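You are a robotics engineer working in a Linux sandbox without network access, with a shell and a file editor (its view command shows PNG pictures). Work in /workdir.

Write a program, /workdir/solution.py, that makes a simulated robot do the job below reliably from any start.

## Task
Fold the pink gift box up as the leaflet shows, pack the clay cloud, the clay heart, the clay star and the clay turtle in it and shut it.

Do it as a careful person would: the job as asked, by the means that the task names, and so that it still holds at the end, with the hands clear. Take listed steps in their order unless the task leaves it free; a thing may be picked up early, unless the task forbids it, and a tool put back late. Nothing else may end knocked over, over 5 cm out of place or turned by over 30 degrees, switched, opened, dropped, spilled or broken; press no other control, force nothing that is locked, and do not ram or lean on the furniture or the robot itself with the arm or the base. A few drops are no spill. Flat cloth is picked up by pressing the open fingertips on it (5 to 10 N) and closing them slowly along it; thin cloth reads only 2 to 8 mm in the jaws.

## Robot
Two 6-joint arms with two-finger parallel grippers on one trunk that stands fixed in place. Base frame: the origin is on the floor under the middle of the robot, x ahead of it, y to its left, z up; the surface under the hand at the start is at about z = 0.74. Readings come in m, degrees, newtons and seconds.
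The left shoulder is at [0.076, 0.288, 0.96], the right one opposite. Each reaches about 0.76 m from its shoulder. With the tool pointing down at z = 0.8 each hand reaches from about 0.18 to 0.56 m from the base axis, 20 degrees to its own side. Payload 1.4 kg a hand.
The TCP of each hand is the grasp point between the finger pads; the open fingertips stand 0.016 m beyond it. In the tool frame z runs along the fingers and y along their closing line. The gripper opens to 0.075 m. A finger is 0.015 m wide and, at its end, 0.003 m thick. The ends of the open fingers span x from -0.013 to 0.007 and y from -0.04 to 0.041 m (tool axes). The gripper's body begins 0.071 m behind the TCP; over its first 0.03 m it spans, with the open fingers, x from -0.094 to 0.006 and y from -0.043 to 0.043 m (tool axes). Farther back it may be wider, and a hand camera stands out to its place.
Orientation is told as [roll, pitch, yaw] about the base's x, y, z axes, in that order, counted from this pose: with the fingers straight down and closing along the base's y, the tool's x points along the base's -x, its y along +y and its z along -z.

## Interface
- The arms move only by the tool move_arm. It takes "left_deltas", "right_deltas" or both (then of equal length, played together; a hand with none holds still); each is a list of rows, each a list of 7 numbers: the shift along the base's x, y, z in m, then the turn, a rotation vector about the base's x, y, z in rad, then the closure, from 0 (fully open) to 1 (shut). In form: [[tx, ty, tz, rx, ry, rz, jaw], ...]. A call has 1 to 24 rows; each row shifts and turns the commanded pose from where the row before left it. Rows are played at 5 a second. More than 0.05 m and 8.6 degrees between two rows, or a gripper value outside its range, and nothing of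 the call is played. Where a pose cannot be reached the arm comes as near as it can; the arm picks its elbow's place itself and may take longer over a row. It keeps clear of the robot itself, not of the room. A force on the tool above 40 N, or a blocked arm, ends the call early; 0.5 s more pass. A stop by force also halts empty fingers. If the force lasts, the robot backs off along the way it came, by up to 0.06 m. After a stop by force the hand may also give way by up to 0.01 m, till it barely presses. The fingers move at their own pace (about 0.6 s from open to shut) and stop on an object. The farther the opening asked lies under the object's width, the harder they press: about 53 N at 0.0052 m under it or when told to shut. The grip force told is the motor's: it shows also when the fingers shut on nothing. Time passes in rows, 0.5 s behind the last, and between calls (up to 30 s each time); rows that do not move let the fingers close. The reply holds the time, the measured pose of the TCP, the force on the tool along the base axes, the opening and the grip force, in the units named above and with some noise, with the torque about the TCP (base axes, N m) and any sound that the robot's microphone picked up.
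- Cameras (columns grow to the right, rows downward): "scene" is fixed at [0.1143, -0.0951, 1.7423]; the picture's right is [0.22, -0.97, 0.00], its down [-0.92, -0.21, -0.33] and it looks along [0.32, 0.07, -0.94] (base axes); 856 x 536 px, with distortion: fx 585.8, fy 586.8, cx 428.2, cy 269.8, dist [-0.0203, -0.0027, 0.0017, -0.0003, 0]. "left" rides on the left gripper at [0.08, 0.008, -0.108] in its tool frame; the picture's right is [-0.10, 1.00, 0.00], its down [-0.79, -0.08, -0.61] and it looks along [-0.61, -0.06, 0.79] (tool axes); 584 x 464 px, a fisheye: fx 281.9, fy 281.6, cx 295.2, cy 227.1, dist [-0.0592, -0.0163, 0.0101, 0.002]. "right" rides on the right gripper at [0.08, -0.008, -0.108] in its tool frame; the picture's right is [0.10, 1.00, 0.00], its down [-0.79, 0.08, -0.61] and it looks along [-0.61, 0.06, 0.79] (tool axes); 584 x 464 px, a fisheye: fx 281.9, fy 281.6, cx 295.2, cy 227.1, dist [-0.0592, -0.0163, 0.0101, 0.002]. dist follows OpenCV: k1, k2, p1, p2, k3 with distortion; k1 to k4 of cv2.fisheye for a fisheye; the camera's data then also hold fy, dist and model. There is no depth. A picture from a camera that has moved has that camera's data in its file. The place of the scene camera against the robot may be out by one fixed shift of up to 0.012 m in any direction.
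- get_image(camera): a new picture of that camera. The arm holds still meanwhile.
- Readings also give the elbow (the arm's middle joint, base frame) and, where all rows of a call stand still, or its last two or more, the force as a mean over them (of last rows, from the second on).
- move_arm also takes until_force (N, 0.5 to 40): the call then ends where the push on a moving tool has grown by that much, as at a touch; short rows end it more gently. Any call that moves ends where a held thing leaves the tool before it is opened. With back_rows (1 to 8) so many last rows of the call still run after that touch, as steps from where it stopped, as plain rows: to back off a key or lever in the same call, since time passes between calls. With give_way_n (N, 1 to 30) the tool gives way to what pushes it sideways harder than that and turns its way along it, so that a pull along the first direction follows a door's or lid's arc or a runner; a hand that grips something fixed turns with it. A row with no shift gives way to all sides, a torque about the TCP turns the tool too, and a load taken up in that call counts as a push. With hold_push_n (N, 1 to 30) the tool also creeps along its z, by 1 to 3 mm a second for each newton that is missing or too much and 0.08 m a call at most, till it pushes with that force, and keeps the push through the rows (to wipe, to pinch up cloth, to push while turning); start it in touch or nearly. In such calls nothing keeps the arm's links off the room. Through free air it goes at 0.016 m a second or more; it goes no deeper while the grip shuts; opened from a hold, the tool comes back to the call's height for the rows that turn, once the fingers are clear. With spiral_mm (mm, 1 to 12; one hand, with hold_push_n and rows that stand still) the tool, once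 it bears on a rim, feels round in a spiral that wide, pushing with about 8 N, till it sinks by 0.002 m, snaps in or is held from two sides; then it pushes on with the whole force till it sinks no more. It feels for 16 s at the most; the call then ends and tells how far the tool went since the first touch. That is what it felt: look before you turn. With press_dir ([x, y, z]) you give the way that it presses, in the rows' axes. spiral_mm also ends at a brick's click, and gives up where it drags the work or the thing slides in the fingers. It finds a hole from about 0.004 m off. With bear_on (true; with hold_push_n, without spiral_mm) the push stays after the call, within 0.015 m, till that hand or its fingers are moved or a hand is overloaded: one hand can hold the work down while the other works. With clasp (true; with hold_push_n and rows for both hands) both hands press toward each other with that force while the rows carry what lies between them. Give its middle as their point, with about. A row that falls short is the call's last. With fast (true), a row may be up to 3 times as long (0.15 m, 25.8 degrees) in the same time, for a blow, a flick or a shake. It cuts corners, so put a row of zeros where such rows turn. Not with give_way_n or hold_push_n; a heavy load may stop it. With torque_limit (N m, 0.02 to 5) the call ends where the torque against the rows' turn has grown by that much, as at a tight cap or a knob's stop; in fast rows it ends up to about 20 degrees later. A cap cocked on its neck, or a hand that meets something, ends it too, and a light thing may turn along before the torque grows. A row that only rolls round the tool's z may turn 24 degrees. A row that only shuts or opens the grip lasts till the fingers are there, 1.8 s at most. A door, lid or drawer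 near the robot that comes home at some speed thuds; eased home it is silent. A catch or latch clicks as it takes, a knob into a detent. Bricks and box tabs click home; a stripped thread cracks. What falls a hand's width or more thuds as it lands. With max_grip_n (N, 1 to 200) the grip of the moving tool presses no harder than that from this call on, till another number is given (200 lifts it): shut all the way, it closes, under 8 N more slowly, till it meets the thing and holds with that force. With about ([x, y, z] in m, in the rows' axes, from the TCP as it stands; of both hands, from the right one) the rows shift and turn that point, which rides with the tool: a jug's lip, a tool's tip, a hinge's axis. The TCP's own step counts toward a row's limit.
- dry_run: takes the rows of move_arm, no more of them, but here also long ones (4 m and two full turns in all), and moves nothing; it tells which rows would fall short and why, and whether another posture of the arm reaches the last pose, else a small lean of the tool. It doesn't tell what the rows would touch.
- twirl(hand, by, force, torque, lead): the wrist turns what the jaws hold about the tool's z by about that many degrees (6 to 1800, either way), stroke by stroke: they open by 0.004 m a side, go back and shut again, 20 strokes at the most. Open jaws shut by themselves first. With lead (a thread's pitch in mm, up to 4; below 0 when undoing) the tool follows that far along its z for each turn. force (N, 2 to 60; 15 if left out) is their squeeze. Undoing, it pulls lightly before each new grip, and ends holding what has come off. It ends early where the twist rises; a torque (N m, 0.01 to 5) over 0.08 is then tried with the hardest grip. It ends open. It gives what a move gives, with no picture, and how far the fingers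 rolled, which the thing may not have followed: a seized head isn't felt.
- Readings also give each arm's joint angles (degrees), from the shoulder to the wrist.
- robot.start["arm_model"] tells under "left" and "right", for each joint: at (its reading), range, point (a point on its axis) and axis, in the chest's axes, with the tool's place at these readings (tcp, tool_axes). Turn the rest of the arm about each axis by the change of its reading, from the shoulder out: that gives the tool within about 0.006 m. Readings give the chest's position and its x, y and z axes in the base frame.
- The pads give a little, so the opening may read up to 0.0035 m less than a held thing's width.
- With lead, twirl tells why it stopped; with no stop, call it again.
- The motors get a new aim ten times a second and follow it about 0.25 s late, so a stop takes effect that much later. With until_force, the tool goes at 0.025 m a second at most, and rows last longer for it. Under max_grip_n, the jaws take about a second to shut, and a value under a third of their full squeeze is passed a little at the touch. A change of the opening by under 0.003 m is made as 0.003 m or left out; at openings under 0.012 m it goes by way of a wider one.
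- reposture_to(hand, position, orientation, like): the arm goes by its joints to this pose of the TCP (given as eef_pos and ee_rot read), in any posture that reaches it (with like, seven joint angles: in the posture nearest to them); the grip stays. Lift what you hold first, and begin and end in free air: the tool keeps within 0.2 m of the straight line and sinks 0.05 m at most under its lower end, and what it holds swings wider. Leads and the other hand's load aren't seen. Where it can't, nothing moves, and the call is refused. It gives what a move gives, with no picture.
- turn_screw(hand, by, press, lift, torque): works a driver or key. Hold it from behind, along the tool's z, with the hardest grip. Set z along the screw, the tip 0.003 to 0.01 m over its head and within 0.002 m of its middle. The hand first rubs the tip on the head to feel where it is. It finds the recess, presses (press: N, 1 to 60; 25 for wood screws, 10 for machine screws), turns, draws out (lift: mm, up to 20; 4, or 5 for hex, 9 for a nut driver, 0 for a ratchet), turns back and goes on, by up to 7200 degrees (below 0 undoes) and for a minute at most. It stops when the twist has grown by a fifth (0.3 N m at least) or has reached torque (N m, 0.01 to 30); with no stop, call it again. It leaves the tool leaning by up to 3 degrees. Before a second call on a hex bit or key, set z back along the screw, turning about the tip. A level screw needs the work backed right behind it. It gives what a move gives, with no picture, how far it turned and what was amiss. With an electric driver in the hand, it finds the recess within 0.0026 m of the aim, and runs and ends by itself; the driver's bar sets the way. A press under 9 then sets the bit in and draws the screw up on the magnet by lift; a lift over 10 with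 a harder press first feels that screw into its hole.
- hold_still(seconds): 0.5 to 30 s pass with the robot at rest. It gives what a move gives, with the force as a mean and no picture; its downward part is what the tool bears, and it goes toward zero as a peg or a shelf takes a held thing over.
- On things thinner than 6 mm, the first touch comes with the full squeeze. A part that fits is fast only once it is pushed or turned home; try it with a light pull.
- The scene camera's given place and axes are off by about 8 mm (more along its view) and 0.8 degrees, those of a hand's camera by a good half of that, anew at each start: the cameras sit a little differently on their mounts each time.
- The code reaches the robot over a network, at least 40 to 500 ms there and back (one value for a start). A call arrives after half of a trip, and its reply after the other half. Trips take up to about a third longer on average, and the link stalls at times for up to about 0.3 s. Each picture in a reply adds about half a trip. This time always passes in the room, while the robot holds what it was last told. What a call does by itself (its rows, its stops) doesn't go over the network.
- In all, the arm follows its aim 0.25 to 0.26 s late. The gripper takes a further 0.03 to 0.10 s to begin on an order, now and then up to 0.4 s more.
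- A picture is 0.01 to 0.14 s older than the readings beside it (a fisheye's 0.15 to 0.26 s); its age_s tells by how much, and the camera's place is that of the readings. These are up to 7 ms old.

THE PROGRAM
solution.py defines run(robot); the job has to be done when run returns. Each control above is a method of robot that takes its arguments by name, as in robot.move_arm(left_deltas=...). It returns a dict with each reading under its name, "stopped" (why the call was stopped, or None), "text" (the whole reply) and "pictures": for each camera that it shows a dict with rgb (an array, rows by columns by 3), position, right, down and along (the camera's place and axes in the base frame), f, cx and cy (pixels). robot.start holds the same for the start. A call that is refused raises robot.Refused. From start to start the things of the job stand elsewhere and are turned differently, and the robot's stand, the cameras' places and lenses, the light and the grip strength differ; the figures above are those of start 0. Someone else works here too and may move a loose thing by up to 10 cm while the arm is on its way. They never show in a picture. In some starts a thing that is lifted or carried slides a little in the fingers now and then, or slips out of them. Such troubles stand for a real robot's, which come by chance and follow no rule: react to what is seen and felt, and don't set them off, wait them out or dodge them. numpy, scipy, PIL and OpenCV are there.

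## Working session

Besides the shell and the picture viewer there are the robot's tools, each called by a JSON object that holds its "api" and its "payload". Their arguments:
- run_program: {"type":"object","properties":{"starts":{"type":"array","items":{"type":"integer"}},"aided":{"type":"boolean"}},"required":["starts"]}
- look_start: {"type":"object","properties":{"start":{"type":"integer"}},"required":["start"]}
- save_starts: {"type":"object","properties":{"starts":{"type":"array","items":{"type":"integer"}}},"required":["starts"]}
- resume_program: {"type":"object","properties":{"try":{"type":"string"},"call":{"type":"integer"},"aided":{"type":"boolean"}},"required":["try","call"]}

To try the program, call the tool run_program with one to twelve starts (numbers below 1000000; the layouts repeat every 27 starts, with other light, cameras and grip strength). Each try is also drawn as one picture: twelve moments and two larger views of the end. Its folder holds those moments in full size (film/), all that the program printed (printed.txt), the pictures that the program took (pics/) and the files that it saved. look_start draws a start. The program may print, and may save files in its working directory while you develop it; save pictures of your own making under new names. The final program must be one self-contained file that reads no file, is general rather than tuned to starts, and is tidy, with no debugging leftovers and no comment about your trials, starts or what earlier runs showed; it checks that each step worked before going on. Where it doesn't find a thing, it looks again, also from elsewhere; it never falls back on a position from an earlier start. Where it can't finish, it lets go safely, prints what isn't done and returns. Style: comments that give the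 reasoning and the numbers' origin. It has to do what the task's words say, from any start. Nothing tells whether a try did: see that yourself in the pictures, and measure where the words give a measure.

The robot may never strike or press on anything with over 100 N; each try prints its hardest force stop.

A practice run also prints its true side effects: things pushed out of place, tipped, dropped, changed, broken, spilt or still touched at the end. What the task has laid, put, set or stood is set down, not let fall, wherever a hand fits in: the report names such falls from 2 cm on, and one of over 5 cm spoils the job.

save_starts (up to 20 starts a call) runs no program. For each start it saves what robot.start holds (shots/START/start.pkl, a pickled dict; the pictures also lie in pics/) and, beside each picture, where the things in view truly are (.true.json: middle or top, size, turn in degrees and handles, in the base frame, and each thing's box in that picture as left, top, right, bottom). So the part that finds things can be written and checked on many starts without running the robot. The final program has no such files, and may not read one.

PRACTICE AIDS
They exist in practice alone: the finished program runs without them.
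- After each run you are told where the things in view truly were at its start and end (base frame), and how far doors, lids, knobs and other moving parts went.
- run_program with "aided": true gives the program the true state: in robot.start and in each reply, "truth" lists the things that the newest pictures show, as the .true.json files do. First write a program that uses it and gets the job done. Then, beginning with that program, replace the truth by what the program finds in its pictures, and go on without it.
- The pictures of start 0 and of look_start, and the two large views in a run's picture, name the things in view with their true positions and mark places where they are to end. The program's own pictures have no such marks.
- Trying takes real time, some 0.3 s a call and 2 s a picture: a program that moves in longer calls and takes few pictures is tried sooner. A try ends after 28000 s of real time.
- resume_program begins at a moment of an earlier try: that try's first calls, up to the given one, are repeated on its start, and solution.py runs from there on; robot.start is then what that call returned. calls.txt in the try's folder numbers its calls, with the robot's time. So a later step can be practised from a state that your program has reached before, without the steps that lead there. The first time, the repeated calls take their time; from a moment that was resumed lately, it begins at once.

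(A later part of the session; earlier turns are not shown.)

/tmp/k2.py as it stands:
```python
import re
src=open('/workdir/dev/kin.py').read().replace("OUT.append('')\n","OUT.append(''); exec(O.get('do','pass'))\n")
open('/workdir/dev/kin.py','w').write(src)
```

```bash
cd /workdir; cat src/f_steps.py
```

```text
# ---------------------------------------------------------------------------
# The leaflet's steps
# ---------------------------------------------------------------------------
PROP = 58  # degrees by which the flat blank is tilted at first
PROPPED = 20  # a side that rests at this angle props the blank up far enough
SCOOPED = 15  # and at this one it lets a finger get under it
SQUEEZE = 10.5  # N against its cut edge meanwhile
BACK = kept(90 - 22)  # where the back wall rests; led by the lid's far end, it lags by 22 degrees
DWELL = 7  # s; a crease takes about this long to keep what it can of a fold


def ray(degrees):
    """In crease axes: the way that a panel points at this angle."""
    sin, cos = sincos(degrees)
    return np.array([cos, 0, sin])


class Stance:
    """Poses of a hand whose jaws open across a crease of the floor, in the card's axes."""

    def __init__(self, name, facing, lean, along=0.0):
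        self.name, self.axes = name, PANELS[name].axes
        self.facing, self.lean, self.along = facing, lean, along

    def aim(self, place, rise, finger=0.0, force=(0, 0, 0), opening=None):
        """Puts a fingertip at a place in the crease's axes; the hand rises from it at this angle.

        finger: -1 for the outer finger, 1 for the inner one, 0 for the middle between them.
        """
        sin, cos = sincos(self.lean)
        z = self.facing * LEFT * sin - ray(rise) * cos
        x = -self.facing * LEFT * cos - ray(rise) * sin
        y = np.cross(z, x)
        # A leaning finger touches with its corner on the camera's side.
        point = TIP + [0.006 * (self.lean > 0), finger * (opening or 0) / 2 * (y @ ray(rise + 90)), 0]
        tool = pose(np.column_stack([x, y, z]), place + self.along * LEFT) @ shift(-point)
        return Aim(tool, force, point, opening).within(self.axes)

    def at_edge(self, angle, force=(0, 0, 0), off=(0, 0, 0)):
        """The outer finger against a side's cut edge, with the blank tilted about the opposite side's crease."""
        place = 0.2045 * ray(angle) - 0.153 * AHEAD - CARD / 2 * ray(angle + 90)
        return self.aim(place + off, 80 + 0.3 * angle, -1, force, 0.025)

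    def lifting(self, angle, squeeze):
        """Friction on the edge holds half of the squeeze; the far crease yields to 1.5 N there."""
        return self.at_edge(angle, np.interp(angle, [0, 13], [-3, 1.5]) * ray(angle + 90) - squeeze * ray(angle))


def propped(shape, name, angle):
    """The blank tilted up about a side's crease, while that side stays on the table."""
    return shape.bent({name: angle}).at(hinge(PANELS[name].crease, PANELS[name].axis, -angle))


# Rolling the front over, step by step: the front's angle, that of rim and inner wall together, how far out on the
# inner wall the inner fingertip is (mm), how the hand rises from it, and the opening (mm; 0 puts the outer finger
# against the front). The front comes up till it meets the ears. Rim and inner wall have equally strong creases 7 mm
# apart; the rim's is to yield first, so the finger keeps near it and then slides down the inner wall, pulling at it.
CURL = [(32, 0, 20, 58, 22), (50, 0, 20, 63, 34), (65, 0, 22, 68, 40), (78, 4, 26, 70, 40), (88, 12, 30, 70, 44),
        (89, 32, 30, 68, 58), (89, 52, 28, 66, 68), (89, 70, 22, 64, 68), (88, 86, 19, 62, 64), (87, 102, 21, 62, 52),
        (87, 118, 25, 64, 0), (87, 134, 30, 70, 0)]


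def curl_steps(front, turned):
    """A wall that was rolled over before has sprung back to a hook, which the open jaws take from above."""
    if turned < 60:
        return CURL
    # The front stays upright only if the tabs stand on the floor.
    if front > 78:
        return CURL[-1:]
    out = np.interp(turned, [70, 105], [28, 45])
    return [(front, turned, out, 62, 70), ((front + 90) / 2, turned + 10, 0.8 * out, 62, 66),
            *(step for step in CURL if step[1] > min(turned + 10, 100))]


def curl(stance, front, turned, out, rise, opening):
    place = (0.051 * ray(front) + 0.007 * ray(front + min(0.85 * turned, 90)) + out / 1000 * ray(front + turned)
             - CARD / 2 * ray(front + turned + 90) + 0.003 * max(0, 1 - turned / 90) * AHEAD)
    touching = (CARD / 2 - place @ ray(front - 90)) / sincos(rise + 90 - front)[0]
    return stance.aim(place, rise, 1, opening=opening / 1000 or touching)


def lid_at(shape, swing):
    """As the lid is pushed, the back wall goes first, till it meets the ears."""
    lid = max(shape.angles["lid"], swing - 88)
    return shape.bent({"back": swing - lid, "lid": lid})


# The lid is shut with the jaws as a fork over the bend between lid and flap. One fingertip bears on the lid, and the
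# other finger's pad lies flat on the flap, which is thus bent by just 180 degrees less the hand's slant to the lid.
SLANT = 68
INSIDE = 169  # at this swing the flap is 14 mm inside the box, and the finger on it is just over the rim
ALONE = 116  # from this swing of back and lid together, the table's friction can hold the box


def fork(stance, shape, swing, opening, out=0.042, slant=SLANT):
    """The fingertip on the lid is so far from the bend. Early on, the finger's pad carries the lid's end."""
    rise = max(swing, ALONE) - slant
    lid = inverse(stance.axes) @ lid_at(shape, swing).axes("lid")
    out -= max(0, rise - swing) / 4000  # while the flap points at the hand's body
    place = apply(lid, np.array([0.1535, 0, -CARD / 2])) - out * ray(max(swing, rise))
    # Either crease takes 0.26 N m at most, 0.12 m from the fork. A push along the lid turns that force downward.
    force = np.interp(swing - shape.angles["back"] - shape.angles["lid"], [0, 55, 68], [0, 1.5, 2.2])
    push = np.interp(swing, [ALONE, 140, 180], [4, 1.8, 0]) * (opening < OPEN)
    return stance.aim(place, rise, -1, force * lid[:3, 2] - push * lid[:3, 0], opening)


class Folder(Worker):
    def plan_first_side(self, name, held, slides=()):
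        shape, ways = self.shape(), []
        # The crease lags 9 degrees behind the finger, and the blank's weight takes 6 of those that it keeps.
        keeps = shape.angles[held] if shape.angles[held] >= PROPPED else kept(PROP - 9)
        first = 2 * (shape.angles[held] >= PROPPED)  # a side that has kept a fold props the blank without a lift
        high, low = propped(shape, held, PROP), propped(shape, held, min(keeps - 6, 17))
        shapes = [shape, high, low, low, shape.bent({name: 55, held: keeps})]
        for arm, facing, lean, slant, twist in itertools.product(
                self.arms, (1, -1), (0, 15), (14, 26, 38), (0, 12, 24)):
            stance, grip = Stance(name, facing, lean), pinch(name, 0, 0.026, -facing * slant, -facing)
            loads = [stance.lifting(angle, SQUEEZE) for angle in (0, PROP)]
            taking = low.bent({name: max(twist, shape.angles[name])}).frames[name] @ grip
            taking = shift(apply(low.frames[name] @ grip, TIP) - apply(taking, TIP)) @ taking
            tools = [loads[0].tool, loads[1].tool, backed(taking, HOVER), taking, shapes[-1].frames[name] @ grip]
            ways.append(Way(arm, tools[first:], shapes[first:], [0.025, 0.025, 0.06, 0.06, 0.003][first:], NAMES,
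                            twist / 200, name=name, held=held, stance=stance, loads=loads[first:] + [Aim(taking)]))
        spot = PANELS[held].crease[:2] + 0.014 * PANELS[held].outward[:2]
        # The steps that follow need the lid to point away from the robot, so a blank that lies crosswise is turned now.
        return self.choose(ways, self.presses([spot], [propped(shape, held, 0), high, low][first:], 14), slides,
                           heading=np.interp(self.fickle, [0.3, 0.4], [60, 180]))

    def first_side(self):
        """Nothing stands up yet to be gripped, and no finger gets under the flat card.

        So one hand holds a side down, and the other lifts the whole blank by the opposite cut edge, till that side's
        crease keeps it propped up. Then it pinches the raised side in the air.
        """
        pairs = [pair for pair in (SIDES, SIDES[::-1]) if self.card.angles[pair[0]] < self.card.angles[pair[1]] + 6]
        try:
            _, way, helper, *_ = self.best_of(lambda pair: self.plan_first_side(*pair), pairs)
        except Trouble:
            slides = self.any_slides()
            return self.bring(self.best_of(lambda pair: self.plan_first_side(*pair, slides), pairs))
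        arm, low, flat = way.arm, way.shapes[-2], self.card.angles[way.held] < PROPPED
        self.park(*self.arms)
        if flat:
            self.hover(arm, way.stance.at_edge(0, off=(0.02, 0, 0.025)).tool, 0.025)
        self.press(helper)
        # If the finger slips, the edge has mostly kept a little height, and the next lift gets under it.
        if flat and not any(self.prop_up(way, helper.arm) for _ in range(3)):
            raise Trouble("the blank slips off the finger")
        self.believe(self.card.bent({way.held: way.shapes[-1].angles[way.held]}))
        self.travel(arm, self.card.frame @ way.tools[-3], OPEN, card=low.at(self.card.frame @ low.frame))
        self.move({arm: self.on_card(way.tools[-2])})
        self.clamp(arm)
        self.lift_off(helper.arm)
        self.move({arm: self.on_card(Aim(way.tools[-1], -2 * UP))})
        self.fold_side(arm, way.name, 55)

    def prop_up(self, way, helper):
        """One lift by the cut edge; tells whether the finger has kept it to the top."""
        def edge(*where, **more):
            return self.on_card(way.stance.at_edge(*where, **more))

        arm, hold, rest = way.arm, helper.aim, way.shapes[2].angles[way.held]
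        lifts = [self.on_card(way.stance.lifting(angle, SQUEEZE)) for angle in np.linspace(0, PROP, 9)]
        self.move({arm: edge(0, off=(0.016, 0, 0.015))})
        # The fingertip has to meet the edge at its very foot, so it stays pressed on the table till it is there.
        self.move({arm: [edge(0, (0, 0, -down), (0.008, 0, 0)) for down in (0, 6)]}, step=0.005)
        bracing = hold.pushing(hold.force - 0.3 * lifts[0].force * [1, 1, 0])
        self.move({arm: edge(0, (-SQUEEZE, 0, -6)), helper: bracing}, step=0.004, rest=1)
        for part, angle in ((lifts[:4], 3 / 8 * PROP), (lifts[4:], PROP)):
            self.move({arm: part}, step=0.006)
            if norm(apply(arm.tool, arm.point) - apply(arm.aim.tool, arm.point)) > 0.03:
                self.move({arm: [edge(angle, off=(0, 0, 0.015)), edge(angle, off=(0.03, 0, 0.015))], helper: hold})
                return False
        self.wait(DWELL)
        self.move({arm: [edge(PROP - 14, -4 * ray(PROP - 14)), edge(rest + 8), edge(rest + 8, off=(0.02, 0, 0.012))],
                   helper: hold})
        return True

    def fold_side(self, arm, name, now):
        """Folds a pinched side far over, so that it rests upright; the table bears the floor."""
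        self.believe(self.card.bent({name: now}))
        grip = inverse(self.card.frames[name]) @ arm.aim.tool
        self.holder = Way(arm, np.eye(4), [self.shape()], wall=name, grip=grip)
        self.park(self.other(arm))
        top, deepest, rest = 141, 152, 90
        shapes = [self.shape().bent({name: angle}) for angle in (now, rest, 115, top)]
        # The hand's body can go no lower than to the top angle, but a side that leans out lifts its ears into the
        # rim's way. So the jaws open a little, and the upper fingertip presses on till the edge is on the lower one.
        axes = PANELS[name].axes
        out = apply(inverse(axes) @ grip, TIP + np.outer([-0.009, 0.006], AHEAD))[:, 0].min()
        opening = CARD + (0.051 - out) * sincos(deepest - top)[0]
        lower = out * (ray(deepest) - ray(top)) + (opening - CARD) / 2 * ray(top + 90)
        tools = [shape.frames[name] @ grip for shape in shapes]
        push = axes[:3, :3] @ (24 * ray(deepest + 104))
        pressing = Aim(shift(axes[:3, :3] @ lower) @ tools[-1], push, opening=opening)
        # Where there is no room for the whole push, a part of it will do.
        ways = [Way(arm, tools, shapes, 0.003, NAMES, cost, wall=name, grip=grip, loads=loads, give=0.17)
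                for loads, cost in (([pressing], 0), ([], 0.7))]
        self.bring(self.choose(ways, slides=self.slides(ways[:1])))

        def aims(first, last, down):
            return [Aim(self.card.bent({name: angle}).frames[name] @ grip, -down * UP, opening=0)
                    for angle in np.linspace(first, last, 9)[1:]]

        self.move({arm: aims(now, top, 3)})
        self.loosely(arm, self.on_card(pressing), step=0.003, rest=2)
        self.wait(DWELL)
        back = aims(top, rest, 1)
        self.loosely(arm, back[0], step=0.004, rest=2)
        self.move({arm: back[1:] + aims(rest, rest, 0)[:1]}, step=0.016)
        self.check_grip(arm)
        # On the way its ears have borne on the flat front and back, and stand a little outward now.
        ears = {ear: -10 for ear in FOLDS if PANELS[ear].parent == name and self.card.angles[ear] < 30}
        self.believe(self.card.bent({name: rest} | ears), 0.008)

    def pinch_ways(self, name, grips, paths, costs=None, twisted=False):
        """Each grip on a panel with each path of shapes. If twisted, the hand comes turned as for the second shape."""
        ways = []
        for shapes, cost in zip(paths, costs or [0] * len(paths)):
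            frames = np.array([shape.frames[name] for shape in shapes])
            result = {fold: angle for fold, angle in shapes[-1].angles.items() if angle != self.card.angles[fold]}
            for grip in grips:
                tools = frames @ grip
                if twisted:
                    tools[0] = shift(apply(tools[0], TIP) - apply(tools[1], TIP)) @ tools[1]
                tools = [backed(tools[0], HOVER), *tools, backed(tools[-1], HOVER)]
                openings = [AROUND] * 2 + [0.003] * (len(shapes) - 1) + [0.03]
                ways += [Way(arm, tools, [shapes[0], *shapes, shapes[-1]], openings, [name], cost, name=name, grip=grip,
                             twisted=twisted, lifted=None, result=result) for arm in self.arms]
        return ways

    def follow(self, way, shapes, **options):
        """Leads the pinched panel through these shapes; the holding hand keeps the floor on the table."""
        fine = [a.toward(b, share) for a, b in zip(shapes, shapes[1:]) for share in (0.25, 0.5, 0.75, 1)]
        self.move({way.arm: [self.on_card(shape.frames[way.name] @ way.grip) for shape in fine]} | self.holding(fine),
                  **options)
        self.check_grip(way.arm)

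    def holding(self, shapes):
        """The path of the holding hand, if there is one."""
        holder = self.holder
        if not holder:
            return {}
        aims = [Aim(shape.frames[holder.wall] @ holder.actual, -3 * UP * (shape.frame[2, 2] > 0.999))
                for shape in shapes]
        return {holder.arm: [self.on_card(aim) for aim in aims]}

    def pinch_first(self, way):
        """Takes a panel between the fingers; gives the shapes that it is to go through from there."""
< truncated lines 252-296 >
...np.array([shift(0.025 * axes[:3, 0]) @ backed(under, 0.035), under, *way.tools[2:]])
                ways.append(way)
        plan = self.plan_crease(ways, [side for side in SIDES if self.card.angles[side] > 45])
        way = plan.way
        self.bring(plan)
        if not plan.helper:
            self.park(self.other(way.arm))
        self.follow(way, self.pinch_first(way))
        self.move({way.arm: way.arm.aim.pushing(-3 * UP)})
        self.let_go()
        self.fold_side(way.arm, name, 55)

    def side(self, name):
        if self.card.angles[name] > 35:
            way = max(self.wall_grips([name]), key=lambda way: self.margins(way, self.card.frame[None])[0])
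            self.take(way)
            self.fold_side(way.arm, name, self.card.angles[name])
        else:
            self.scoop(name)

    def ears(self, names):
        """Step 3: folds whichever of these ears is the easiest to get at."""
        shape, slides = self.shape(), self.any_slides()

        def plan(name):
            # The back wall jams on ears that stand out; the front is rolled over them with more force.
            now, top = shape.angles[name], 152 if "back" in name else 142
            outer = np.sign(PANELS[name].axis[1] * -PANELS[name].crease[1])  # which way the ear's top edge lies
            grips = [pinch(name, 0, 0.04, outer * slant, outer * flip)
                     for slant, flip in ((90, 1), (102, 1), (114, 1), (78, 1), (66, 1), (62, -1), (50, -1))]
            twists = (0, 15, 28)
            paths = [[shape.bent({name: angle}) for angle in (now, now + twist, 90, top, kept(top))]
                     for twist in twists]
            ways = self.pinch_ways(name, grips, paths, [twist / 200 for twist in twists], twisted=True)
            return self.plan_crease(ways, [side for side in SIDES if side != PANELS[name].parent], slides)

        self.crease(self.best_of(plan, names))

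    def raise_front(self):
        """Step 4. The hand on a side lifts the blank's front end, so that the other can pinch the front by a corner."""
        shape = self.shape()
        shapes = [shape.bent({"front": angle}).at(hinge(np.array([0.33, 0, 0]), LEFT, pitch))
                  for angle, pitch in ((shape.angles["front"], 9), (30, 5), (55, 0), (78, 0), (kept(72), 0))]
        grips = [pinch("front", 0.054 * s, 0.032, slant * s, flip)
                 for s in (1, -1) for slant in (30, 38, 46, 54) for flip in (1, -1)]
        ways = self.pinch_ways("front", grips, [shapes])
        for way in ways:
            # The held side and the arm yield, so that the corner hangs some 0.035 m low; that takes 5 degrees more.
            way.touches, way.lifted = ["front", "rim", "inner"], shape.at(hinge(np.array([0.33, 0, 0]), LEFT, 9 + 5))
        self.crease(self.plan_crease(ways, SIDES))

    def front(self):
        """Step 5: rim and inner wall roll over the ears, and the tabs click."""
        shape, ways = self.shape(), []
        up = shape.bent({"front": 85})
        over = shape.bent({"front": 88, "rim": 90, "inner": 90})
        turned = shape.angles["rim"] + shape.angles["inner"]
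        steps = curl_steps(shape.angles["front"], turned)
        for arm, facing, lean, along in itertools.product(self.arms, (1, -1), (0, 14, 26), (-0.02, 0, 0.02)):
            stance = Stance("front", facing, lean, along)
            aims = [curl(stance, *steps[0]).within(shift(-0.04 * AHEAD if turned < 60 else 0.04 * UP)),
                    *(curl(stance, *CURL[n]) for n in (4, 8, -1)),
                    stance.aim(0.004 * UP, 90, opening=0.009)]
            ways.append(Way(arm, [aim.tool for aim in aims], [shape, up, up, over, over],
                            [aim.opening for aim in aims], NAMES, abs(along) + lean / 400, stance=stance))
        spots = list(itertools.product((0.02, 0.04), (-0.025, 0.025)))
        plan = self.choose(ways, self.presses(spots, [shape], 20), self.any_slides())
        way, helper, arm, stance = plan.way, plan.helper, plan.way.arm, plan.way.stance
        self.bring(plan)
        self.let_go()
        self.park(arm)
        self.press(helper)
        self.hover(arm, way.tools[0], way.openings[0])
        force = np.zeros(3)
        self.believe(self.card.bent({"front": kept(85)}))
        for step in steps:
            force = self.steer(arm, self.on_card(curl(stance, *step)), force)
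        self.lock(arm, stance)

    def lock(self, arm, stance):
        """Squeezes the rolled wall together and presses its tabs into their slots."""
        def wall(inward, height, down=0, opening=0):
            return self.on_card(stance.aim(np.array([-inward, 0, height]), 90, 0, -down * UP, opening))

        # The tabs have to ride over the floor, and friction locks them unless the finger is at the inner wall's foot.
        self.loosely(arm, [self.on_card(stance.aim(np.array([-0.026, 0, 0.005]), 90, 1, -down * UP, 0.029))
                           for down in (9, 0)], step=0.005)
        arm.wanted_opening = 0
        self.loosely(arm, arm.aim, rest=5, max_grip_n=40)
        self.loosely(arm, wall(0.0035, 0.005), step=0.005, rest=2)
        # Front, ear and inner wall read 8.5 mm together.
        if not 0.007 < arm.opening < 0.012 or apply(arm.tool, TIP)[2] > TABLE + 0.02:
            raise Trouble("the inner wall is not down")
        # The soft arm has gone to where the wall really is.
        felt = (arm.tool - arm.aim.tool)[:3, 3] @ self.card.frame[:3, 0]
        self.believe(self.card.at(self.card.frame @ shift(felt * AHEAD)))
        # Sliding down with a light grip, the pads draw the tabs into the slots; without that the wall springs back.
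        loose = arm.opening + 0.003
        for _ in range(3):
            self.loosely(arm, wall(0.0035, 0.005, 0, loose), rest=2)
            self.loosely(arm, wall(0.0035, 0.017, 0, loose), rest=1)
            self.loosely(arm, wall(0.0035, 0.017), rest=6, max_grip_n=13)
            self.loosely(arm, [wall(0.0035, 0.003, down) for down in (24, 24, 5)], step=0.005)
            if self.locked:
                break
        self.loosely(arm, wall(0.0035, 0.004, 0, 0.02), rest=3)
        self.believe(self.card.bent(dict.fromkeys(TRAY, 90)), doubt=4)
        # The rim still slopes up to its inner crease; that ridge is pressed level.
        for inward in (0.0055, 0.008, 0.003):
            self.move({arm: wall(inward, 0.068, opening=arm.wanted_opening)})
            self.jaws(arm, 0)
            self.settle(arm)
            self.move({arm: [wall(inward, 0.052, down) for down in (0, 8, 15, 22)]}, step=0.005, rest=2)
            self.lift_off(arm)
            if self.locked:
                break
        else:
            raise Trouble("the tabs have not clicked")
        # The hand on the floor is close to the back ears, and the next step depends on these.
        helper = self.other(arm)
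        self.lift_off(helper)
        self.believe(self.card.bent(dict.fromkeys(BACK_EARS, 86)), 0.003, BACK_EARS, 10)
        self.park(arm)
        self.travel(helper, backed(helper.aim.tool, 0.06), OPEN)
        self.look(helper)

    def back(self):
        """Step 6. The hand on the front wall tilts the tray, so that the other can pinch the lid's far end."""
        shape = self.shape()
        flat = shape.angles["back"] + shape.angles["lid"] < 15
        start = shape.at(hinge(np.array([-0.083, 0, 0]), -LEFT, 15)) if flat else shape
        shapes = [start] + [shape.bent({"back": angle}) for angle in (26, 60, 90, BACK)]
        grips = [pinch("flap", along, 0.012, slant, flip) for along in (-0.03, 0.03)
                 for slant in (-75, -55, -35, -15, 15, 35, 55, 75) for flip in (1, -1)]
        ways = self.pinch_ways("flap", grips, [shapes])
        for way in ways:
            way.touches, way.lifted = ["flap", "lid"], start if flat else None
        self.crease(self.plan_crease(ways, ["front"]))

    def wing(self, name):
        """Step 7. A wing that rests short of square lands on a side's top edge, so it is folded far over."""
        shape, now, top = self.shape(), self.card.angles[name], 158
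        end = PANELS[name].axis[0]  # along the crease, which way the lid's end lies
        # Only at the wing's outer corner is there room for a finger inside so deep a fold.
        grips = [pinch(name, -end * 0.04, out, -end * slant, -end)
                 for out, slant in ((0.034, 70), (0.033, 62), (0.031, 52), (0.029, 42))]
        paths, costs = [], []
        # The pinch also leads the springy lid, so that the wrist can reach the whole way; led far down, it stays down.
        for first, last in itertools.product((-12, 0, 18, 36), repeat=2):
            steps = [(now, 0), (now + 8, 0), (now + 20, first), (85, (first + last) / 2), (top, last), (kept(top), 0)]
            # Deep in the fold the hand's body brushes the flat flap, which gives way.
            paths.append([shape.bent({"flap": shape.angles["flap"] - 25 * (angle == top), name: angle,
                                      "back": shape.angles["back"] + more}) for angle, more in steps])
            costs.append(sum(max(more / 800, -more / 120) for more in (first, last)))
        ways = self.pinch_ways(name, grips, paths, costs, twisted=True)
        for way in ways:
            way.touches = [name, "lid", "flap"]
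        self.crease(self.plan_crease(ways, ["front"]), ["back", "lid"])

    def flap(self):
        """Step 7. The flap is left well short of square, as only its spring against the inner wall holds the lid."""
        shape, now, back, top = self.shape(), self.card.angles["flap"], self.card.angles["back"], 127
        grips = [pinch("flap", along, 0.025, slant, flip) for along in (-0.02, 0, 0.02)
                 for slant in (-38, -28, -15, 0, 15, 28, 38) for flip in (1, -1)]
        paths, costs = [], []
        for first, last in itertools.product((back, back + 18, back + 36), (BACK - 7, BACK - 14)):
            steps = [(now, back), (now + 8, back), (now + 20, first), (70, (first + last) / 2), (top, last),
                     (kept(top), min(back, BACK))]
            # Deep in the fold the hand's body may brush the wings, which give way.
            paths.append([shape.bent({"flap": angle, "back": swing} | {wing: 80 for wing in WINGS if angle == top})
                          for angle, swing in steps])
            costs.append((first - back) / 800 + (BACK - 7 - last) / 60)
        ways = self.pinch_ways("flap", grips, paths, costs, twisted=True)
        self.crease(self.plan_crease(ways, ["front"]), ["back", "lid", *WINGS])

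    def shut(self):
        """Step 8. One hand holds the front wall till the lid is well past upright; the other does the rest alone."""
        shape = self.shape()
        first = min(shape.angles["back"] + shape.angles["lid"], INSIDE - 9)
        closing, wedged = max(first, ALONE), 0.041
        swings = [first - 8, first, *np.maximum(first, [70, 95, ALONE, 140]), INSIDE, 180]
        shapes = [lid_at(shape, max(swing, first)) for swing in swings]
        ways = []
        for arm, facing, lean, along in itertools.product(self.arms, (1, -1), (0, 12, 24, 36), (-0.02, 0.02)):
            stance = Stance("back", facing, lean, along)
            aims = [fork(stance, shape, swing, wedged if swing > closing else OPEN) for swing in swings[:-1]]
            aims.append(fork(stance, shape, 180, OPEN, slant=94))
            ways.append(Way(arm, [aim.tool for aim in aims], shapes, [aim.opening for aim in aims], NAMES,
                            lean / 300, stance=stance))
        plan = self.choose(ways, self.wall_grips(["front"], shapes[:5]) if first < ALONE else (), self.any_slides())
        arm, stance = plan.way.arm, plan.way.stance

        def lead(swing, opening, out=0.042, more=0.0):
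            """Pushes the lid to this swing, with some more force; gives how far the fingertip lags."""
            aim = self.on_card(fork(stance, shape, swing, opening, out))
            onward = lid_at(self.card, swing).axes("lid")[:3, 2]
            self.loosely(arm, Aim(aim.tool, aim.force + more * onward, aim.point), step=0.008)
            return (apply(aim.tool, aim.point) - apply(arm.tool, aim.point)) @ onward

        self.bring(plan)
        if plan.helper:
            self.move({self.holder.arm: self.holder.arm.aim.pushing(-3 * UP)})
        else:
            self.let_go()
            self.park(self.other(arm))
        self.hover(arm, backed(plan.way.tools[0], 0.02), OPEN)
        raising = [self.on_card(fork(stance, shape, swing, OPEN)) for swing in np.linspace(first - 8, closing, 12)]
        self.move({arm: raising}, max_grip_n=12)
        # On a lid that lags, the fork would bend the flap so far that it could never hold the lid.
        if lead(closing, OPEN) > 0.009:
            raise Trouble("the lid does not come along")
        self.loosely(arm, self.on_card(fork(stance, shape, closing, wedged)), step=0.004)
        arm.wanted_opening = 0.034
        self.loosely(arm, arm.aim, rest=4)
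        self.believe(lid_at(shape, closing).at(self.card.frame))
        self.let_go()
        self.park(self.other(arm))
        more = 0
        for swing in [*np.linspace(closing, INSIDE, 7), INSIDE]:
            # With the pad flat on the flap, the opening tells how deep the bend is in the fork.
            opening = arm.opening
            if opening < arm.wanted_opening + 0.001:
                raise Trouble("the lid's end is not in the fork")
            out = (opening - 0.75 * CARD) / sincos(SLANT)[0]
            # The squeeze also turns the lid back, and the arm yields to that by some 4 mm for each N.
            more = np.clip(more + lead(swing, opening, out, more) / 0.005, 0, 5)
        # The jaws open ahead of the hand's turn, which lifts the one finger over the rim; else they would cant.
        leaving = [self.on_card(fork(stance, shape, INSIDE + lower, min(OPEN, opening + wider), out, slant))
                   for lower, wider, slant in ((1, 0.004, SLANT), (2, 0.011, 74), (4, 0.02, 84), (7, 0.03, 90))]
        self.loosely(arm, leaving, step=0.004)
        down = self.on_card(fork(stance, shape, 180, OPEN, out, 94))
        self.loosely(arm, [down, down.pushing(-7 * UP)], step=0.006, rest=2)
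        self.wait(DWELL)
        self.lift_off(arm)
        self.check_lid()

    def press_lid(self):
        """A lid that stands ajar with its flap inside is pressed home."""
        shape = self.shape()
        way = self.choose(self.presses([(-0.045, -0.02), (-0.045, 0.02)], [lid_at(shape, 180)], 14, 0.054),
                          slides=()).way
        way.tools = shift(0.03 * UP) @ way.tools
        self.park(self.other(way.arm))
        self.press(way)
        self.wait(DWELL)
        self.lift_off(way.arm)
        self.check_lid()

    def check_lid(self):
        """From straight above, an open tray looks much like a shut box; so it is looked at from all round."""
        self.believe(self.card.bent({"back": 88, "lid": 90, "flap": 88}), 0.005, ["back", "lid"], 30)
        self.look_round()
```

```bash
cd /workdir; cat dev/k2.py; cat dev/kin.sh; cat dev/build.sh
```

```text
"""shut planning over back angles: k2.py"""
import sys; sys.argv=sys.argv[:1]+[a for a in sys.argv[1:]]
ARGS=sys.argv[1:]; sys.argv=sys.argv[:1]
exec(open('/workdir/dev/kin.py').read())
class Got(Exception): pass
def bring(s,p): raise Got(p)
Worker.bring=bring
_c=Worker.choose
def choose(s,*a,**k):
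    globals()['CA']=a; return _c(s,*a,**k)
Worker.choose=choose
for N,back,lid,x,y,h in eval(ARGS[0]):
    S=Job(types.SimpleNamespace(start=start('x_start%d'%N),Refused=KeyError)); S.rows=0; S.survey(); S.heard='click'; S.taken=set(FIGURES)
    S.believe(Card(place_at(x,y,h),dict.fromkeys(FOLDS,90)|dict(back=back,lid=lid,flap=72,**{'left wing':92,'right wing':92}))); t=time.time()
    try: S.shut()
    except Got as g:
        p=g.args[0]; globals()['P']=p; st=p.way.stance; print(N,back,lid,h,'score %.2f own %.2f'%(p.score,S.own_margin(p.way)),p.way.arm.name,st.facing,st.lean,st.along,flat_place(p.frame).round(2),'jm %.2f'%S.joint_margin([p.way,p.helper],p.way.shapes,p.frame),'m %.2f %.2f'%(S.margins(p.way,p.frame[None])[0],S.margins(p.helper,p.frame[None])[0]),'%.0fs'%(time.time()-t))
    except Trouble as e: print(N,back,lid,h,e)
    if len(ARGS)>1: exec(open(ARGS[1]).read())
#!/bin/sh
cd /workdir; S="$1"; shift; for n in $S; do echo $n; done | xargs -P 2 -I{} sh -c "timeout 400 python3 dev/kin.py {} $* 2>&1 | tail -12"
#!/bin/sh
# build.sh [python line with dev settings]   |   build.sh final
cd /workdir; cat src/[a-g]_*.py > solution.py
[ "$1" = final ] || { echo "$1" >> solution.py; cat dev/x_log.py >> solution.py; }
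python3 -m py_compile solution.py
```

```bash
cd /workdir; sed -n 250,300p src/f_steps.py
```

```text
    def pinch_first(self, way):
        """Takes a panel between the fingers; gives the shapes that it is to go through from there."""
        arm, holder, shape = way.arm, self.holder, self.shape()
        if holder:
            self.move({holder.arm: holder.arm.aim.pushing(-3 * UP)})
        self.hover(arm, way.tools[0], OPEN if way.lifted else AROUND)
        if holder:
            # The look may have shifted the card as believed; the holding hand is not to drag it after.
            holder.actual = inverse(self.card.frames[holder.wall]) @ holder.arm.aim.tool
        if way.lifted:
            # A panel that lies on the table is got at by tilting the card with the holding hand.
            self.move(self.holding([shape.toward(way.lifted, share) for share in (0.25, 0.5, 0.75, 1)]))
        self.move({arm: [self.on_card(tool) for tool in way.tools[:2]]})
        self.settle(arm, 0.003)
        self.clamp(arm, self.on_card(way.tools[1 + way.twisted]))
        return way.shapes[1 + way.twisted:-1]

    def plan_crease(self, ways, walls, slides=None):
        shapes = ways[0].lifted and [ways[0].lifted, *ways[0].shapes[1:]]
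        return self.choose(ways, self.wall_grips(walls, shapes), slides or self.any_slides())

    def crease(self, plan, strained=()):
        """Pinches a panel, leads it through its path, dwells at the last but one shape and lets it go at the last."""
        way = plan.way
        self.bring(plan)
        shapes = self.pinch_first(way)
        self.follow(way, shapes[:-1], step=0.016)
        if norm(apply(way.arm.tool, TIP) - apply(way.arm.aim.tool, TIP)) > 0.03:
            raise Trouble(f"the {way.name} does not come along")
        self.wait(DWELL)
        self.follow(way, shapes[-2:], step=0.022)
        self.open_and_leave(way.arm)
        self.believe(self.card.bent(way.result), 0.005, strained)
        self.look(way.arm)

    def scoop(self, name):
        """This side has kept enough of a fold for a finger to get under it, just above the table."""
        shape, axes, ways = self.shape(), PANELS[name].axes, []
        edge = 0.051 * ray(shape.angles[name])
        for pitch in (35, 45, 55):
            depth = np.clip((edge[2] - 0.005) / sincos(pitch)[0], 0.014, 0.025)
            tips = edge - depth * ray(pitch) + (AROUND / 2 - 0.002) * ray(pitch + 90)
            grips = [pinch(name, 0, 0.051 - depth, slant, np.sign(slant)) for slant in (-38, -28, -18, 18, 28, 38)]
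            path = [shape, shape.bent({name: pitch}), shape.bent({name: 55})]
            for way in self.pinch_ways(name, grips, [path], [10 * (0.025 - depth)], twisted=True):
                under = shift(apply(axes, tips) - apply(way.tools[1], TIP)) @ way.tools[1]
                way.tools = np.array([shift(0.025 * axes[:3, 0]) @ backed(under, 0.035), under, *way.tools[2:]])
                ways.append(way)
        plan = self.plan_crease(ways, [side for side in SIDES if self.card.angles[side] > 45])
        way = plan.way
        self.bring(plan)
```

```bash
cd /workdir; cat src/g_job.py
```

```text
# ---------------------------------------------------------------------------
# The figures, and the job as a whole
# ---------------------------------------------------------------------------
YAWS = np.arange(0, 360, 15)
LOAD = [(0, 0, 0.004, 0.015)]  # a figure between the fingers, as a ball
LEANS = (0, 7, 14)  # a dome tends to squirt out of jaws that lean, so a lean costs much
FIGURE_GRIP = 12


def grasps(places, yaws, lean):
    """Poses that have the middle of the pads at a figure's flanks, and the fingers' lowest corner on the table."""
    sin, cos = sincos(yaws)
    behind = np.interp(lean, [0, 54], [0.011, -0.002]) * np.column_stack([cos, sin, 0 * sin])
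    return upright((places - behind) * [1, 1, 0] + TABLE * UP, yaws, lean) @ shift([-0.006, 0, 0])


def remoteness(places):
    """How far places are from the middle of the ground that the card sweeps as it is turned round."""
    return norm(places[..., :2] - [0.44, -0.1])


def raised(tool, height):
    """A hand that leans far is near the end of its reach, so it also draws back as it rises."""
    level = tool[..., :3, 2] * [1, 1, 0]
    return shift(height * (UP - level * np.interp(norm(level), [0.45, 0.7], [0, 0.7])[..., None])) @ tool


def over(tool):
    """The camera is to see the figure from above, also when the hand leans."""
    return raised(tool, np.interp(tool[2, 2], [-1, -0.6], [0.05, 0.095]))


class Packer(Folder):
    def __init__(self, robot):
        super().__init__(robot)
        self.left_end = self.right_end = None  # between these the table is known to bear a figure
        self.aside = None  # at this remoteness a figure is out of the card's way
        self.left_lying = set()  # figures for which there is no better place
        self.packer = None  # the arm for which the open box has been placed
        self.set_down = set(FIGURES)  # all but those that have slipped out of a hand since

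    def best_pose(self, arm, name, tools, opening, costs):
        """Of these poses at the table, the best one, and its score."""
        margins = np.min([self.margin(arm, raised(tools, height)) for height in (0.01, 0.07)]
                         + [(arm.spare(tools) + 2) / 15], 0)
        hand, figures, best = hand_balls(opening), self.figure_balls(name), (-np.inf, None)
        other = self.other(arm)
        parked = other.balls(other.solve(parking(other))[0])
        for index in np.argsort(np.where(margins > 0, costs - margins, np.inf))[:200]:
            if margins[index] <= 0 or margins[index] - costs[index] <= best[0]:
                break
            balls = arm.balls(arm.solve(tools[index])[0], hand)
            margin = min(margins[index], apart(balls, figures) / 0.008 + 0.5 + 4 * self.fickle,
                         apart(balls, parked) / 0.04 - 1.5,
                         (self.from_room(balls[:, :3]) - balls[:, 3]).min() / 0.02,
                         self.card.clearance(balls[balls[:, 2] - balls[:, 3] > TABLE + 0.012]) / 0.009)
            if margin > 0 and margin - costs[index] > best[0]:
                best = margin - costs[index], tools[index]
        return best

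    def plan_drag(self, name):
        """A hand, its pose with the fingertips on the figure's far flank, and the way to pull."""
        place, others = self.figures[name].place, self.figure_balls(name)
        arm = min(self.arms, key=lambda arm: norm((place - arm.chain.foot)[:2]))
        out = np.degrees(np.arctan2(*(place - arm.chain.foot)[1::-1]))
        pulls = []
        for angle, length in itertools.product(range(-170, 181, 10), np.arange(0.04, 0.3, 0.02)):
            end = place - length * about(UP, out + angle) @ AHEAD
            path = np.column_stack([np.linspace(place, end, 12)[1:], np.full(11, Figure.radius)])
            if self.right_end < end[1] < self.left_end + 0.01 and end[0] > 0.24:
                hand = np.array([[*end + 0.08 * UP, 0.06]])
                crowded = (max(0, -self.card.clearance(path)) + max(0, -apart(path, others))
                           + 0.2 * max(0, 0.02 - apart(path[-1:], others), -self.card.clearance(hand)))
                # An upright hand reaches 0.44 m with ease, and keeps off the stand from x = 0.3 on.
                amiss = max(0, norm((end - arm.chain.foot)[:2]) - 0.44) + 3 * max(0, 0.3 - end[0])
                pulls.append((6 * amiss + abs(angle) / 250 + length + 90 * crowded + self.fickle * self.chance.random(),
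                              angle, length))
        # At the very end of reach the camera would touch the table first, unless the hand rolls.
        leans, rolls, shares, beyond = np.array(list(itertools.product(
            range(12, 66, 4), (0, -25, 25, -50, 50), (0, 0.5, 1), (0.022, 0.014, 0.008, 0.003, -0.002)))).T
        for _, angle, length in sorted(pulls)[:40]:
            pull, headings = -length * about(UP, out + angle) @ AHEAD, out + shares * angle
            tips = place - beyond[:, None] * unit(pull)
            tools = upright(tips, headings + rolls, leans, headings + 180) @ shift([-0.006, 0, 0])
            costs = 40 * (0.022 - beyond) + np.abs(rolls) / 200 + leans / 150 + (1 - shares) * abs(angle) / 200
            costs[self.margin(arm, shift(pull) @ raised(tools, 0.01)) < 0] = np.inf
            tool = self.best_pose(arm, name, tools, 0.014, costs)[1]
            if tool is not None:
                return arm, tool, pull
        raise Trouble(f"no way to reach the {name}")

    def look_at(self, name, plan, opening):
        """Goes over the figure as plan(arms) tells, looks, and follows it if it is elsewhere; gives the last plan."""
        arm, tool, more = plan(self.arms)
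        self.park(self.other(arm))
        for number in range(4):
            before = self.figures[name].place
            self.travel(arm, over(tool), opening)
            self.figures[name].spread = 0.05
            if name not in self.look(arm, strict=False):
                self.missing.add(name)
                raise Trouble(f"the {name} is not where it was seen")
            if number and norm(self.figures[name].place - before) < 0.012:
                return arm, shift(self.figures[name].place - before) @ tool, more
            arm, tool, more = plan([arm])
            if norm(gap(over(tool), arm.tool) * [1, 1, 1, 0.03, 0.03, 0.03]) < 0.03:
                return arm, tool, more
        raise Trouble(f"the {name} does not stay where it was seen")

    def drag(self, name):
        """Rakes a figure nearer. Two fingertips a little apart keep it between them; a rolled hand uses them shut."""
        arm, tool, pull = self.look_at(name, lambda arms: self.plan_drag(name), 0.045)
        self.move({arm: Aim(raised(tool, 0.028), opening=0.014 * (abs(tool[2, 1]) < 0.1))}, rest=1)
        self.settle(arm, 0.002)
        self.loosely(arm, [Aim(shift(0.015 * UP) @ tool), Aim(tool, -2.5 * UP)], step=0.006, rest=2)
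        pulling = 1.5 * unit(pull) - 2.5 * UP
        self.loosely(arm, [Aim(tool, pulling), Aim(shift(pull) @ tool, pulling)], step=0.008)
        self.figures[name].place[:2] += pull[:2]
        self.figures[name].spread = 0.05
        end = shift(pull) @ tool
        self.loosely(arm, [Aim(shift(0.03 * UP) @ end), Aim(over(end), opening=0.045)])
        self.believe(self.card, 0.005)
        self.look(arm, strict=False)

    def plan_grasp(self, name, arm, lean):
        figure = self.figures[name]
        turns = np.abs((YAWS - np.degrees(np.arctan2(*-arm.tool[1::-1, 0])) + 180) % 360 - 180) / 900
        costs = [figure.awkwardness(yaw) for yaw in YAWS] + turns + self.fickle * self.chance.random(len(YAWS))
        return self.best_pose(arm, name, grasps(figure.place, YAWS, lean), 0.07, costs)

    def plan_carry(self, name, spots, costs, arms):
        """A hand, a grasp, and where it sets the figure down; it leans alike both times, so the figure lands flat."""
        places, yaws, plans = np.repeat(spots, len(YAWS[::2]), 0), np.tile(YAWS[::2], len(spots)), []
        for arm, lean in itertools.product(arms, LEANS):
            first, grasp = self.plan_grasp(name, arm, lean)
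            if grasp is not None:
                second, down = self.best_pose(arm, name, grasps(places, yaws, lean), 0.048,
                                              np.repeat(costs, len(YAWS[::2])))
                if down is not None:
                    plans.append((first + second - lean / 14, arm, grasp, down))
        if not plans:
            raise Trouble(f"no way to carry the {name}")
        return max(plans, key=lambda plan: plan[0])[1:]

    def carry(self, name, targets):
        """Takes a figure to the best of the spots that targets() gives with their costs."""
        def within_reach():
            return max(self.plan_grasp(name, arm, lean)[0] - lean / 14 for arm in self.arms for lean in LEANS) > -0.5

        for left in range(6, -1, -1):
            try:
                if within_reach() or not left:
                    arm, grasp, down = self.look_at(name, lambda arms: self.plan_carry(name, *targets(), arms), 0.07)
                    break
            except Trouble:
                # A near look may show that it is just too far out after all.
                if within_reach() or not left:
                    raise
            self.drag(name)
        self.move({arm: Aim(raised(grasp, 0.022))}, rest=1)
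        self.settle(arm, 0.002)
        self.touch_down(arm, grasp)
        self.taken.add(name)
        self.set_down.discard(name)
        try:
            self.jaws(arm, 0, max_grip_n=FIGURE_GRIP)
            self.wait(0.7)
            self.check_figure(arm, name)
            self.move({arm: Aim(raised(grasp, 0.03))})
            self.check_figure(arm, name)
            inside = self.in_box(down[:3, 3])
            self.travel(arm, raised(down, 0.07 if inside else 0.03), load=LOAD)
            self.check_figure(arm, name)
            self.settle(arm, 0.003)
            self.touch_down(arm, shift(CARD * inside * UP) @ down)
            self.jaws(arm, min(OPEN, arm.opening + 0.014))
            self.set_down.add(name)
        finally:
            self.taken.discard(name)
            self.figures[name].place[:2], self.figures[name].spread = apply(arm.tool, TIP)[:2], 0.05
        self.move({arm: [Aim(raised(down, 0.025)), Aim(over(down))]})
        self.look(arm, strict=False)

    def touch_down(self, arm, tool):
        """The figures are domes, and are held only at their very foot; so the fingertips stay pressed on the table."""
        self.loosely(arm, [Aim(raised(tool, 0.008)), Aim(tool), Aim(tool, -4 * UP)], step=0.004, rest=1)

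    @staticmethod
    def check_figure(arm, name):
        if not 0.012 < arm.opening < 0.06:
            raise Trouble(f"the {name} is not in the {arm.name} hand")

    def way_room(self, places):
        """By how much figures here would be out of the card's way; a blank that lies askew is also turned straight."""
        x, y, heading = flat_place(self.card.frame)
        swept = np.vstack([self.card.at(place_at(x, y, turn)).rims() for turn in np.linspace(heading, 0, 10)])
        return np.minimum(remoteness(places) - self.aside, cdist(places[:, :2], swept[:, :2]).min(1) - Figure.radius)

    def put_aside(self, name):
        """The card needs the whole middle of the table. A hand takes the figure as far from that as it can."""
        def targets():
            spots = np.array(list(itertools.product(np.arange(0.24, 0.55, 0.025), np.arange(
                self.left_end, self.right_end, -0.025), [TABLE + FIGURE_HEIGHT / 2])))
            others = cdist(spots, self.figure_balls(name)[:, :3]).min(1, initial=1)
            card = np.array([self.card.clearance(np.array([[*spot, 0]])) for spot in spots])
            # Short of that, any place will do from which the left hand can take it on; also the box's floor.
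            on_floor = (np.abs(apply(inverse(self.card.frame), spots)[:, :2]) < 0.05).all(1)
            there = self.way_room(spots) > 0.02
            onward = (spots[:, 1] > self.figures[name].place[1] + 0.03) & (spots[:, 0] < 0.5)
            free = (others > 0.062) & ((card > 0.04) | on_floor) & (self.from_room(spots) > 0.055) & (there | onward)
            if not free.any():
                self.left_lying.add(name)
                raise Trouble(f"no free place for the {name}")
            far = 4 * np.maximum(0, norm((spots - self.left.chain.foot)[:, :2]) - 0.42)
            costs = np.where(there, 3 * (remoteness(spots).max() - remoteness(spots)), 0.75 + far) + 0.7 * spots[:, 0]
            return spots[free], costs[free]

        targets()
        self.carry(name, targets)

    def pack(self, name):
        shape = self.shape()
        corners = np.array([(x, y, FIGURE_HEIGHT / 2) for x in (-0.028, 0.03) for y in (-0.031, 0.031)])
        arm = self.arms[int(self.figures[name].place[1] < 0)]
        if name not in self.packed() and (arm is not self.packer or self.fickle):
            tips = np.array([[0, -0.03, 0.01], [0, 0.03, 0.01], [0, 0, 0.09]])
            ways = [Way(arm, upright(tips, yaw, lean), [shape] * 3, 0.045, ["floor"])
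                    for yaw in range(0, 360, 30) for lean in (0, 12)]
            # The lid leans back far, and a hand has to get at the figures beside it.
            self.bring(self.choose(ways, slides=self.any_slides(), berth=0.08))
            self.packer = arm
        self.let_go()

        def targets():
            around = np.array(list(itertools.product((-0.007, 0, 0.007), (-0.007, 0, 0.007), [0])))
            spots = apply(self.card.frame, np.vstack(corners[:, None] + around))
            others = cdist(spots, self.figure_balls(name)[:, :3]).min(1, initial=1)
            # The corners far from the hand are filled first, and well out, so that room is left for the rest.
            costs = 2 * (spots - self.card.frame[:3, 3]) @ unit(self.figures[name].place - self.card.frame[:3, 3]) \
                - 12 * norm((spots - self.card.frame[:3, 3])[:, :2]) + 40 * np.maximum(0, 0.055 - others)
            return spots[others > 0.04], costs[others > 0.04]

        self.carry(name, targets)


SETBACKS = Trouble, ValueError, LookupError  # a fit or a plan that has nothing to go on raises one of the latter two


class Job(Packer):
    def __init__(self, robot):
        super().__init__(robot)
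        self.failures = collections.Counter()  # by the name of the step

    def views(self, arm):
        """Poses from which a hand sees the table from several sides, and then whatever stands at its back."""
        s = arm.side
        return [upright([0.4, 0.12 * s, 0.93], 0, 20), upright([0.38, 0.13 * s, 0.85], -65 * s, 20),
                upright([0.4, 0.08 * s, 0.86], 0, 35, 90 * s), upright([0.4, 0.05 * s, 0.86], -20 * s, 0),
                upright([0.42, 0.08 * s, 0.98], 12 * s, 52), upright([0.42, 0.3 * s, 0.98], -8 * s, 52)]

    def survey(self):
        """Finds blank, figures and leaflet. The blank's known cut also shows how the arms' readings err."""
        self.park(*self.arms)
        pictures = [self.picture(None)]
        for arm in self.arms:
            for tool in self.views(arm):
                self.travel(arm, tool, OPEN)
                pictures.append(self.picture(arm))
            self.park(arm)
            self.mount_camera(arm, [picture for picture in pictures if picture.arm is arm])
        self.find_blank(pictures[:2] + pictures[7:] + pictures[2:7])
        for picture in pictures:
            self.spot_figures(picture)
        self.bounds(self.find_leaflet(pictures))

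    def search(self):
        """Looks for missing figures from other places each time, since card, leaflet or arm may have hidden them."""
        for arm in self.arms:
            self.park(self.other(arm))
            for x, y in itertools.product((0.31, 0.44), (0.04, 0.24)):
                tip = np.array([x, arm.side * y, 0.95]) + self.chance.uniform(-0.04, 0.04, 3)
                with contextlib.suppress(Trouble):
                    if self.missing:
                        self.travel(arm, upright(tip, self.chance.uniform(-60, 60), self.chance.uniform(0, 25)), OPEN)
                        self.look(arm, strict=False)

    def bounds(self, printed):
        """Room and table go at least as far to the left as the things on it, and the leaflet's print."""
        figures, rims = self.figure_balls()[:, 1], self.card.rims()[:, 1]
        left = max(*figures + 0.06, *printed[:, 1], *rims + 0.03)
        # A figure is kept 0.06 m off that end, or half as far where the table is narrow.
        self.left_end = min(0.41, left - np.interp(left, [0.22, 0.3], [0.03, 0.06]))
        self.room[1] = max(self.room[1], left)
        self.right_end = min(*figures - 0.005, *rims - 0.025)
        # The card reaches 0.33 m from its floor's middle; a narrow table has no place so far from it.
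        self.aside = min(0.38, left + 0.03)
        if self.leaflet is not None and self.leaflet[0][0, 1] < -0.7:
            self.room[0] = min(-0.45, self.right_end - 0.04)  # the leaflet has its back to a wall

    def withdraw(self):
        """Takes the load off both hands, lowers the card or a figure to what is under it, and lets everything go."""
        holder, self.holder = self.holder, None
        for arm in sorted(self.arms, key=lambda arm: bool(holder) and arm is holder.arm):
            with contextlib.suppress(Trouble):
                self.move({arm: Aim(arm.tool, opening=arm.wanted_opening)})
                if holder and arm is holder.arm:
                    self.move({arm: Aim(self.card.frames[holder.wall] @ holder.grip)})
                elif arm.wanted_opening == 0 and arm.opening > 0.016:
                    self.move({arm: Aim(shift((TABLE - apply(arm.tool, TIP)[2]) * UP) @ arm.tool)}, until_force=8)
            with contextlib.suppress(Trouble):
                if arm.wanted_opening < arm.opening - 0.001 or apply(arm.tool, TIP)[2] < TABLE + 0.07 \
                        or self.card and self.card.clearance(arm.balls()) < 0.012:
                    self.open_and_leave(arm)
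                arm.rebase()

    def in_turn(self, step, way):
        """The figures in their order along y; one that is far out or hard to get may need the others gone first."""
        def rank(name):
            place = self.figures[name].place
            far = min(norm((place - arm.chain.foot)[:2]) for arm in self.arms) > 0.6
            return self.failures[step.format(name)] // 2, far, way * place[1]

        return sorted(self.figures, key=rank)

    def next_step(self):
        """What the card and the figures call for next, in the leaflet's order: its name, the deed, and its creases."""
        if self.card is None:
            return "finding the things", self.survey, []
        angles = self.card.angles
        if self.missing:
            return "finding the " + " and the ".join(sorted(self.missing)), self.search, []
        if max(angles.values()) < 10:
            for name in self.in_turn("putting the {} aside", -1):
                if self.way_room(self.figures[name].place[None]) < 0 and name not in self.left_lying:
                    return f"putting the {name} aside", lambda: self.put_aside(name), []
        if not self.locked:
            low, high = sorted(SIDES, key=angles.get)
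            if angles[high] < 45 and angles[low] < SCOOPED:
                return "raising the first side", self.first_side, SIDES
            if angles[low] < 68:
                name = low if angles[high] >= 68 else high
                return f"raising the {name}", lambda: self.side(name), SIDES
        flat_back = angles["back"] < 20 and max(angles[name] for name in WINGS) < 45
        ears = [name for name in FOLDS if name.endswith("ear") and angles[name] < (83 if "back" in name else 66)]
        if ears and flat_back:
            return f"folding {len(ears)} ears", lambda: self.ears(ears), ears
        if not self.locked:
            if angles["front"] < 20:
                return "raising the front", self.raise_front, ["front"]
            return "rolling the front over", self.front, ["front", "rim", "inner"]
        if not self.taken:
            if flat_back:
                return "raising the back", self.back, ["back", *BACK_EARS]
            for name in WINGS:
                if angles[name] < (86 if angles["flap"] < 45 else 75):
                    return f"bending the {name}", lambda: self.wing(name), [name, "back", "lid"]
            if angles["flap"] < 60:
                return "bending the flap", self.flap, ["flap", "back", "lid"]
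            for name in self.in_turn("packing the {}", 1):
                if not self.in_box(self.figures[name].place) or name not in self.set_down:
                    return f"packing the {name}", lambda: self.pack(name), []
            self.taken = set(FIGURES)
        if angles["back"] + angles["lid"] < INSIDE - 3:
            return "shutting the lid", self.shut, ["back", "lid", "flap"]
        if angles["back"] + angles["lid"] < 177:
            return "pressing the lid home", self.press_lid, ["back", "lid"]
        return None

    def work(self):
        """Does the job; gives the step that could not be done, if any."""
        tries, failures = collections.Counter(), self.failures
        while step := self.next_step():
            name, deed, creases = step
            if tries[name] >= 10 or failures[name] >= 7:
                return name
            self.fickle = 0.12 * min(failures[name], 4)
            tries[name] += 1
            try:
                deed()
            except Again:
                continue
            except SETBACKS as trouble:
                failures[name] += 1
                print(f"Trouble in {name}: {trouble}")
                self.withdraw()
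                if self.card:
                    self.believe(self.card, 0.02, creases, 30)
                    with contextlib.suppress(*SETBACKS):
                        self.look_round()
        return None


def run(robot):
    job = Job(robot)
    try:
        undone = job.work()
    finally:
        job.withdraw()
        with contextlib.suppress(Trouble):
            job.park(*job.arms)
    print(f"Not done: {undone}, and what follows it." if undone else "The box is folded, packed and shut.")
```

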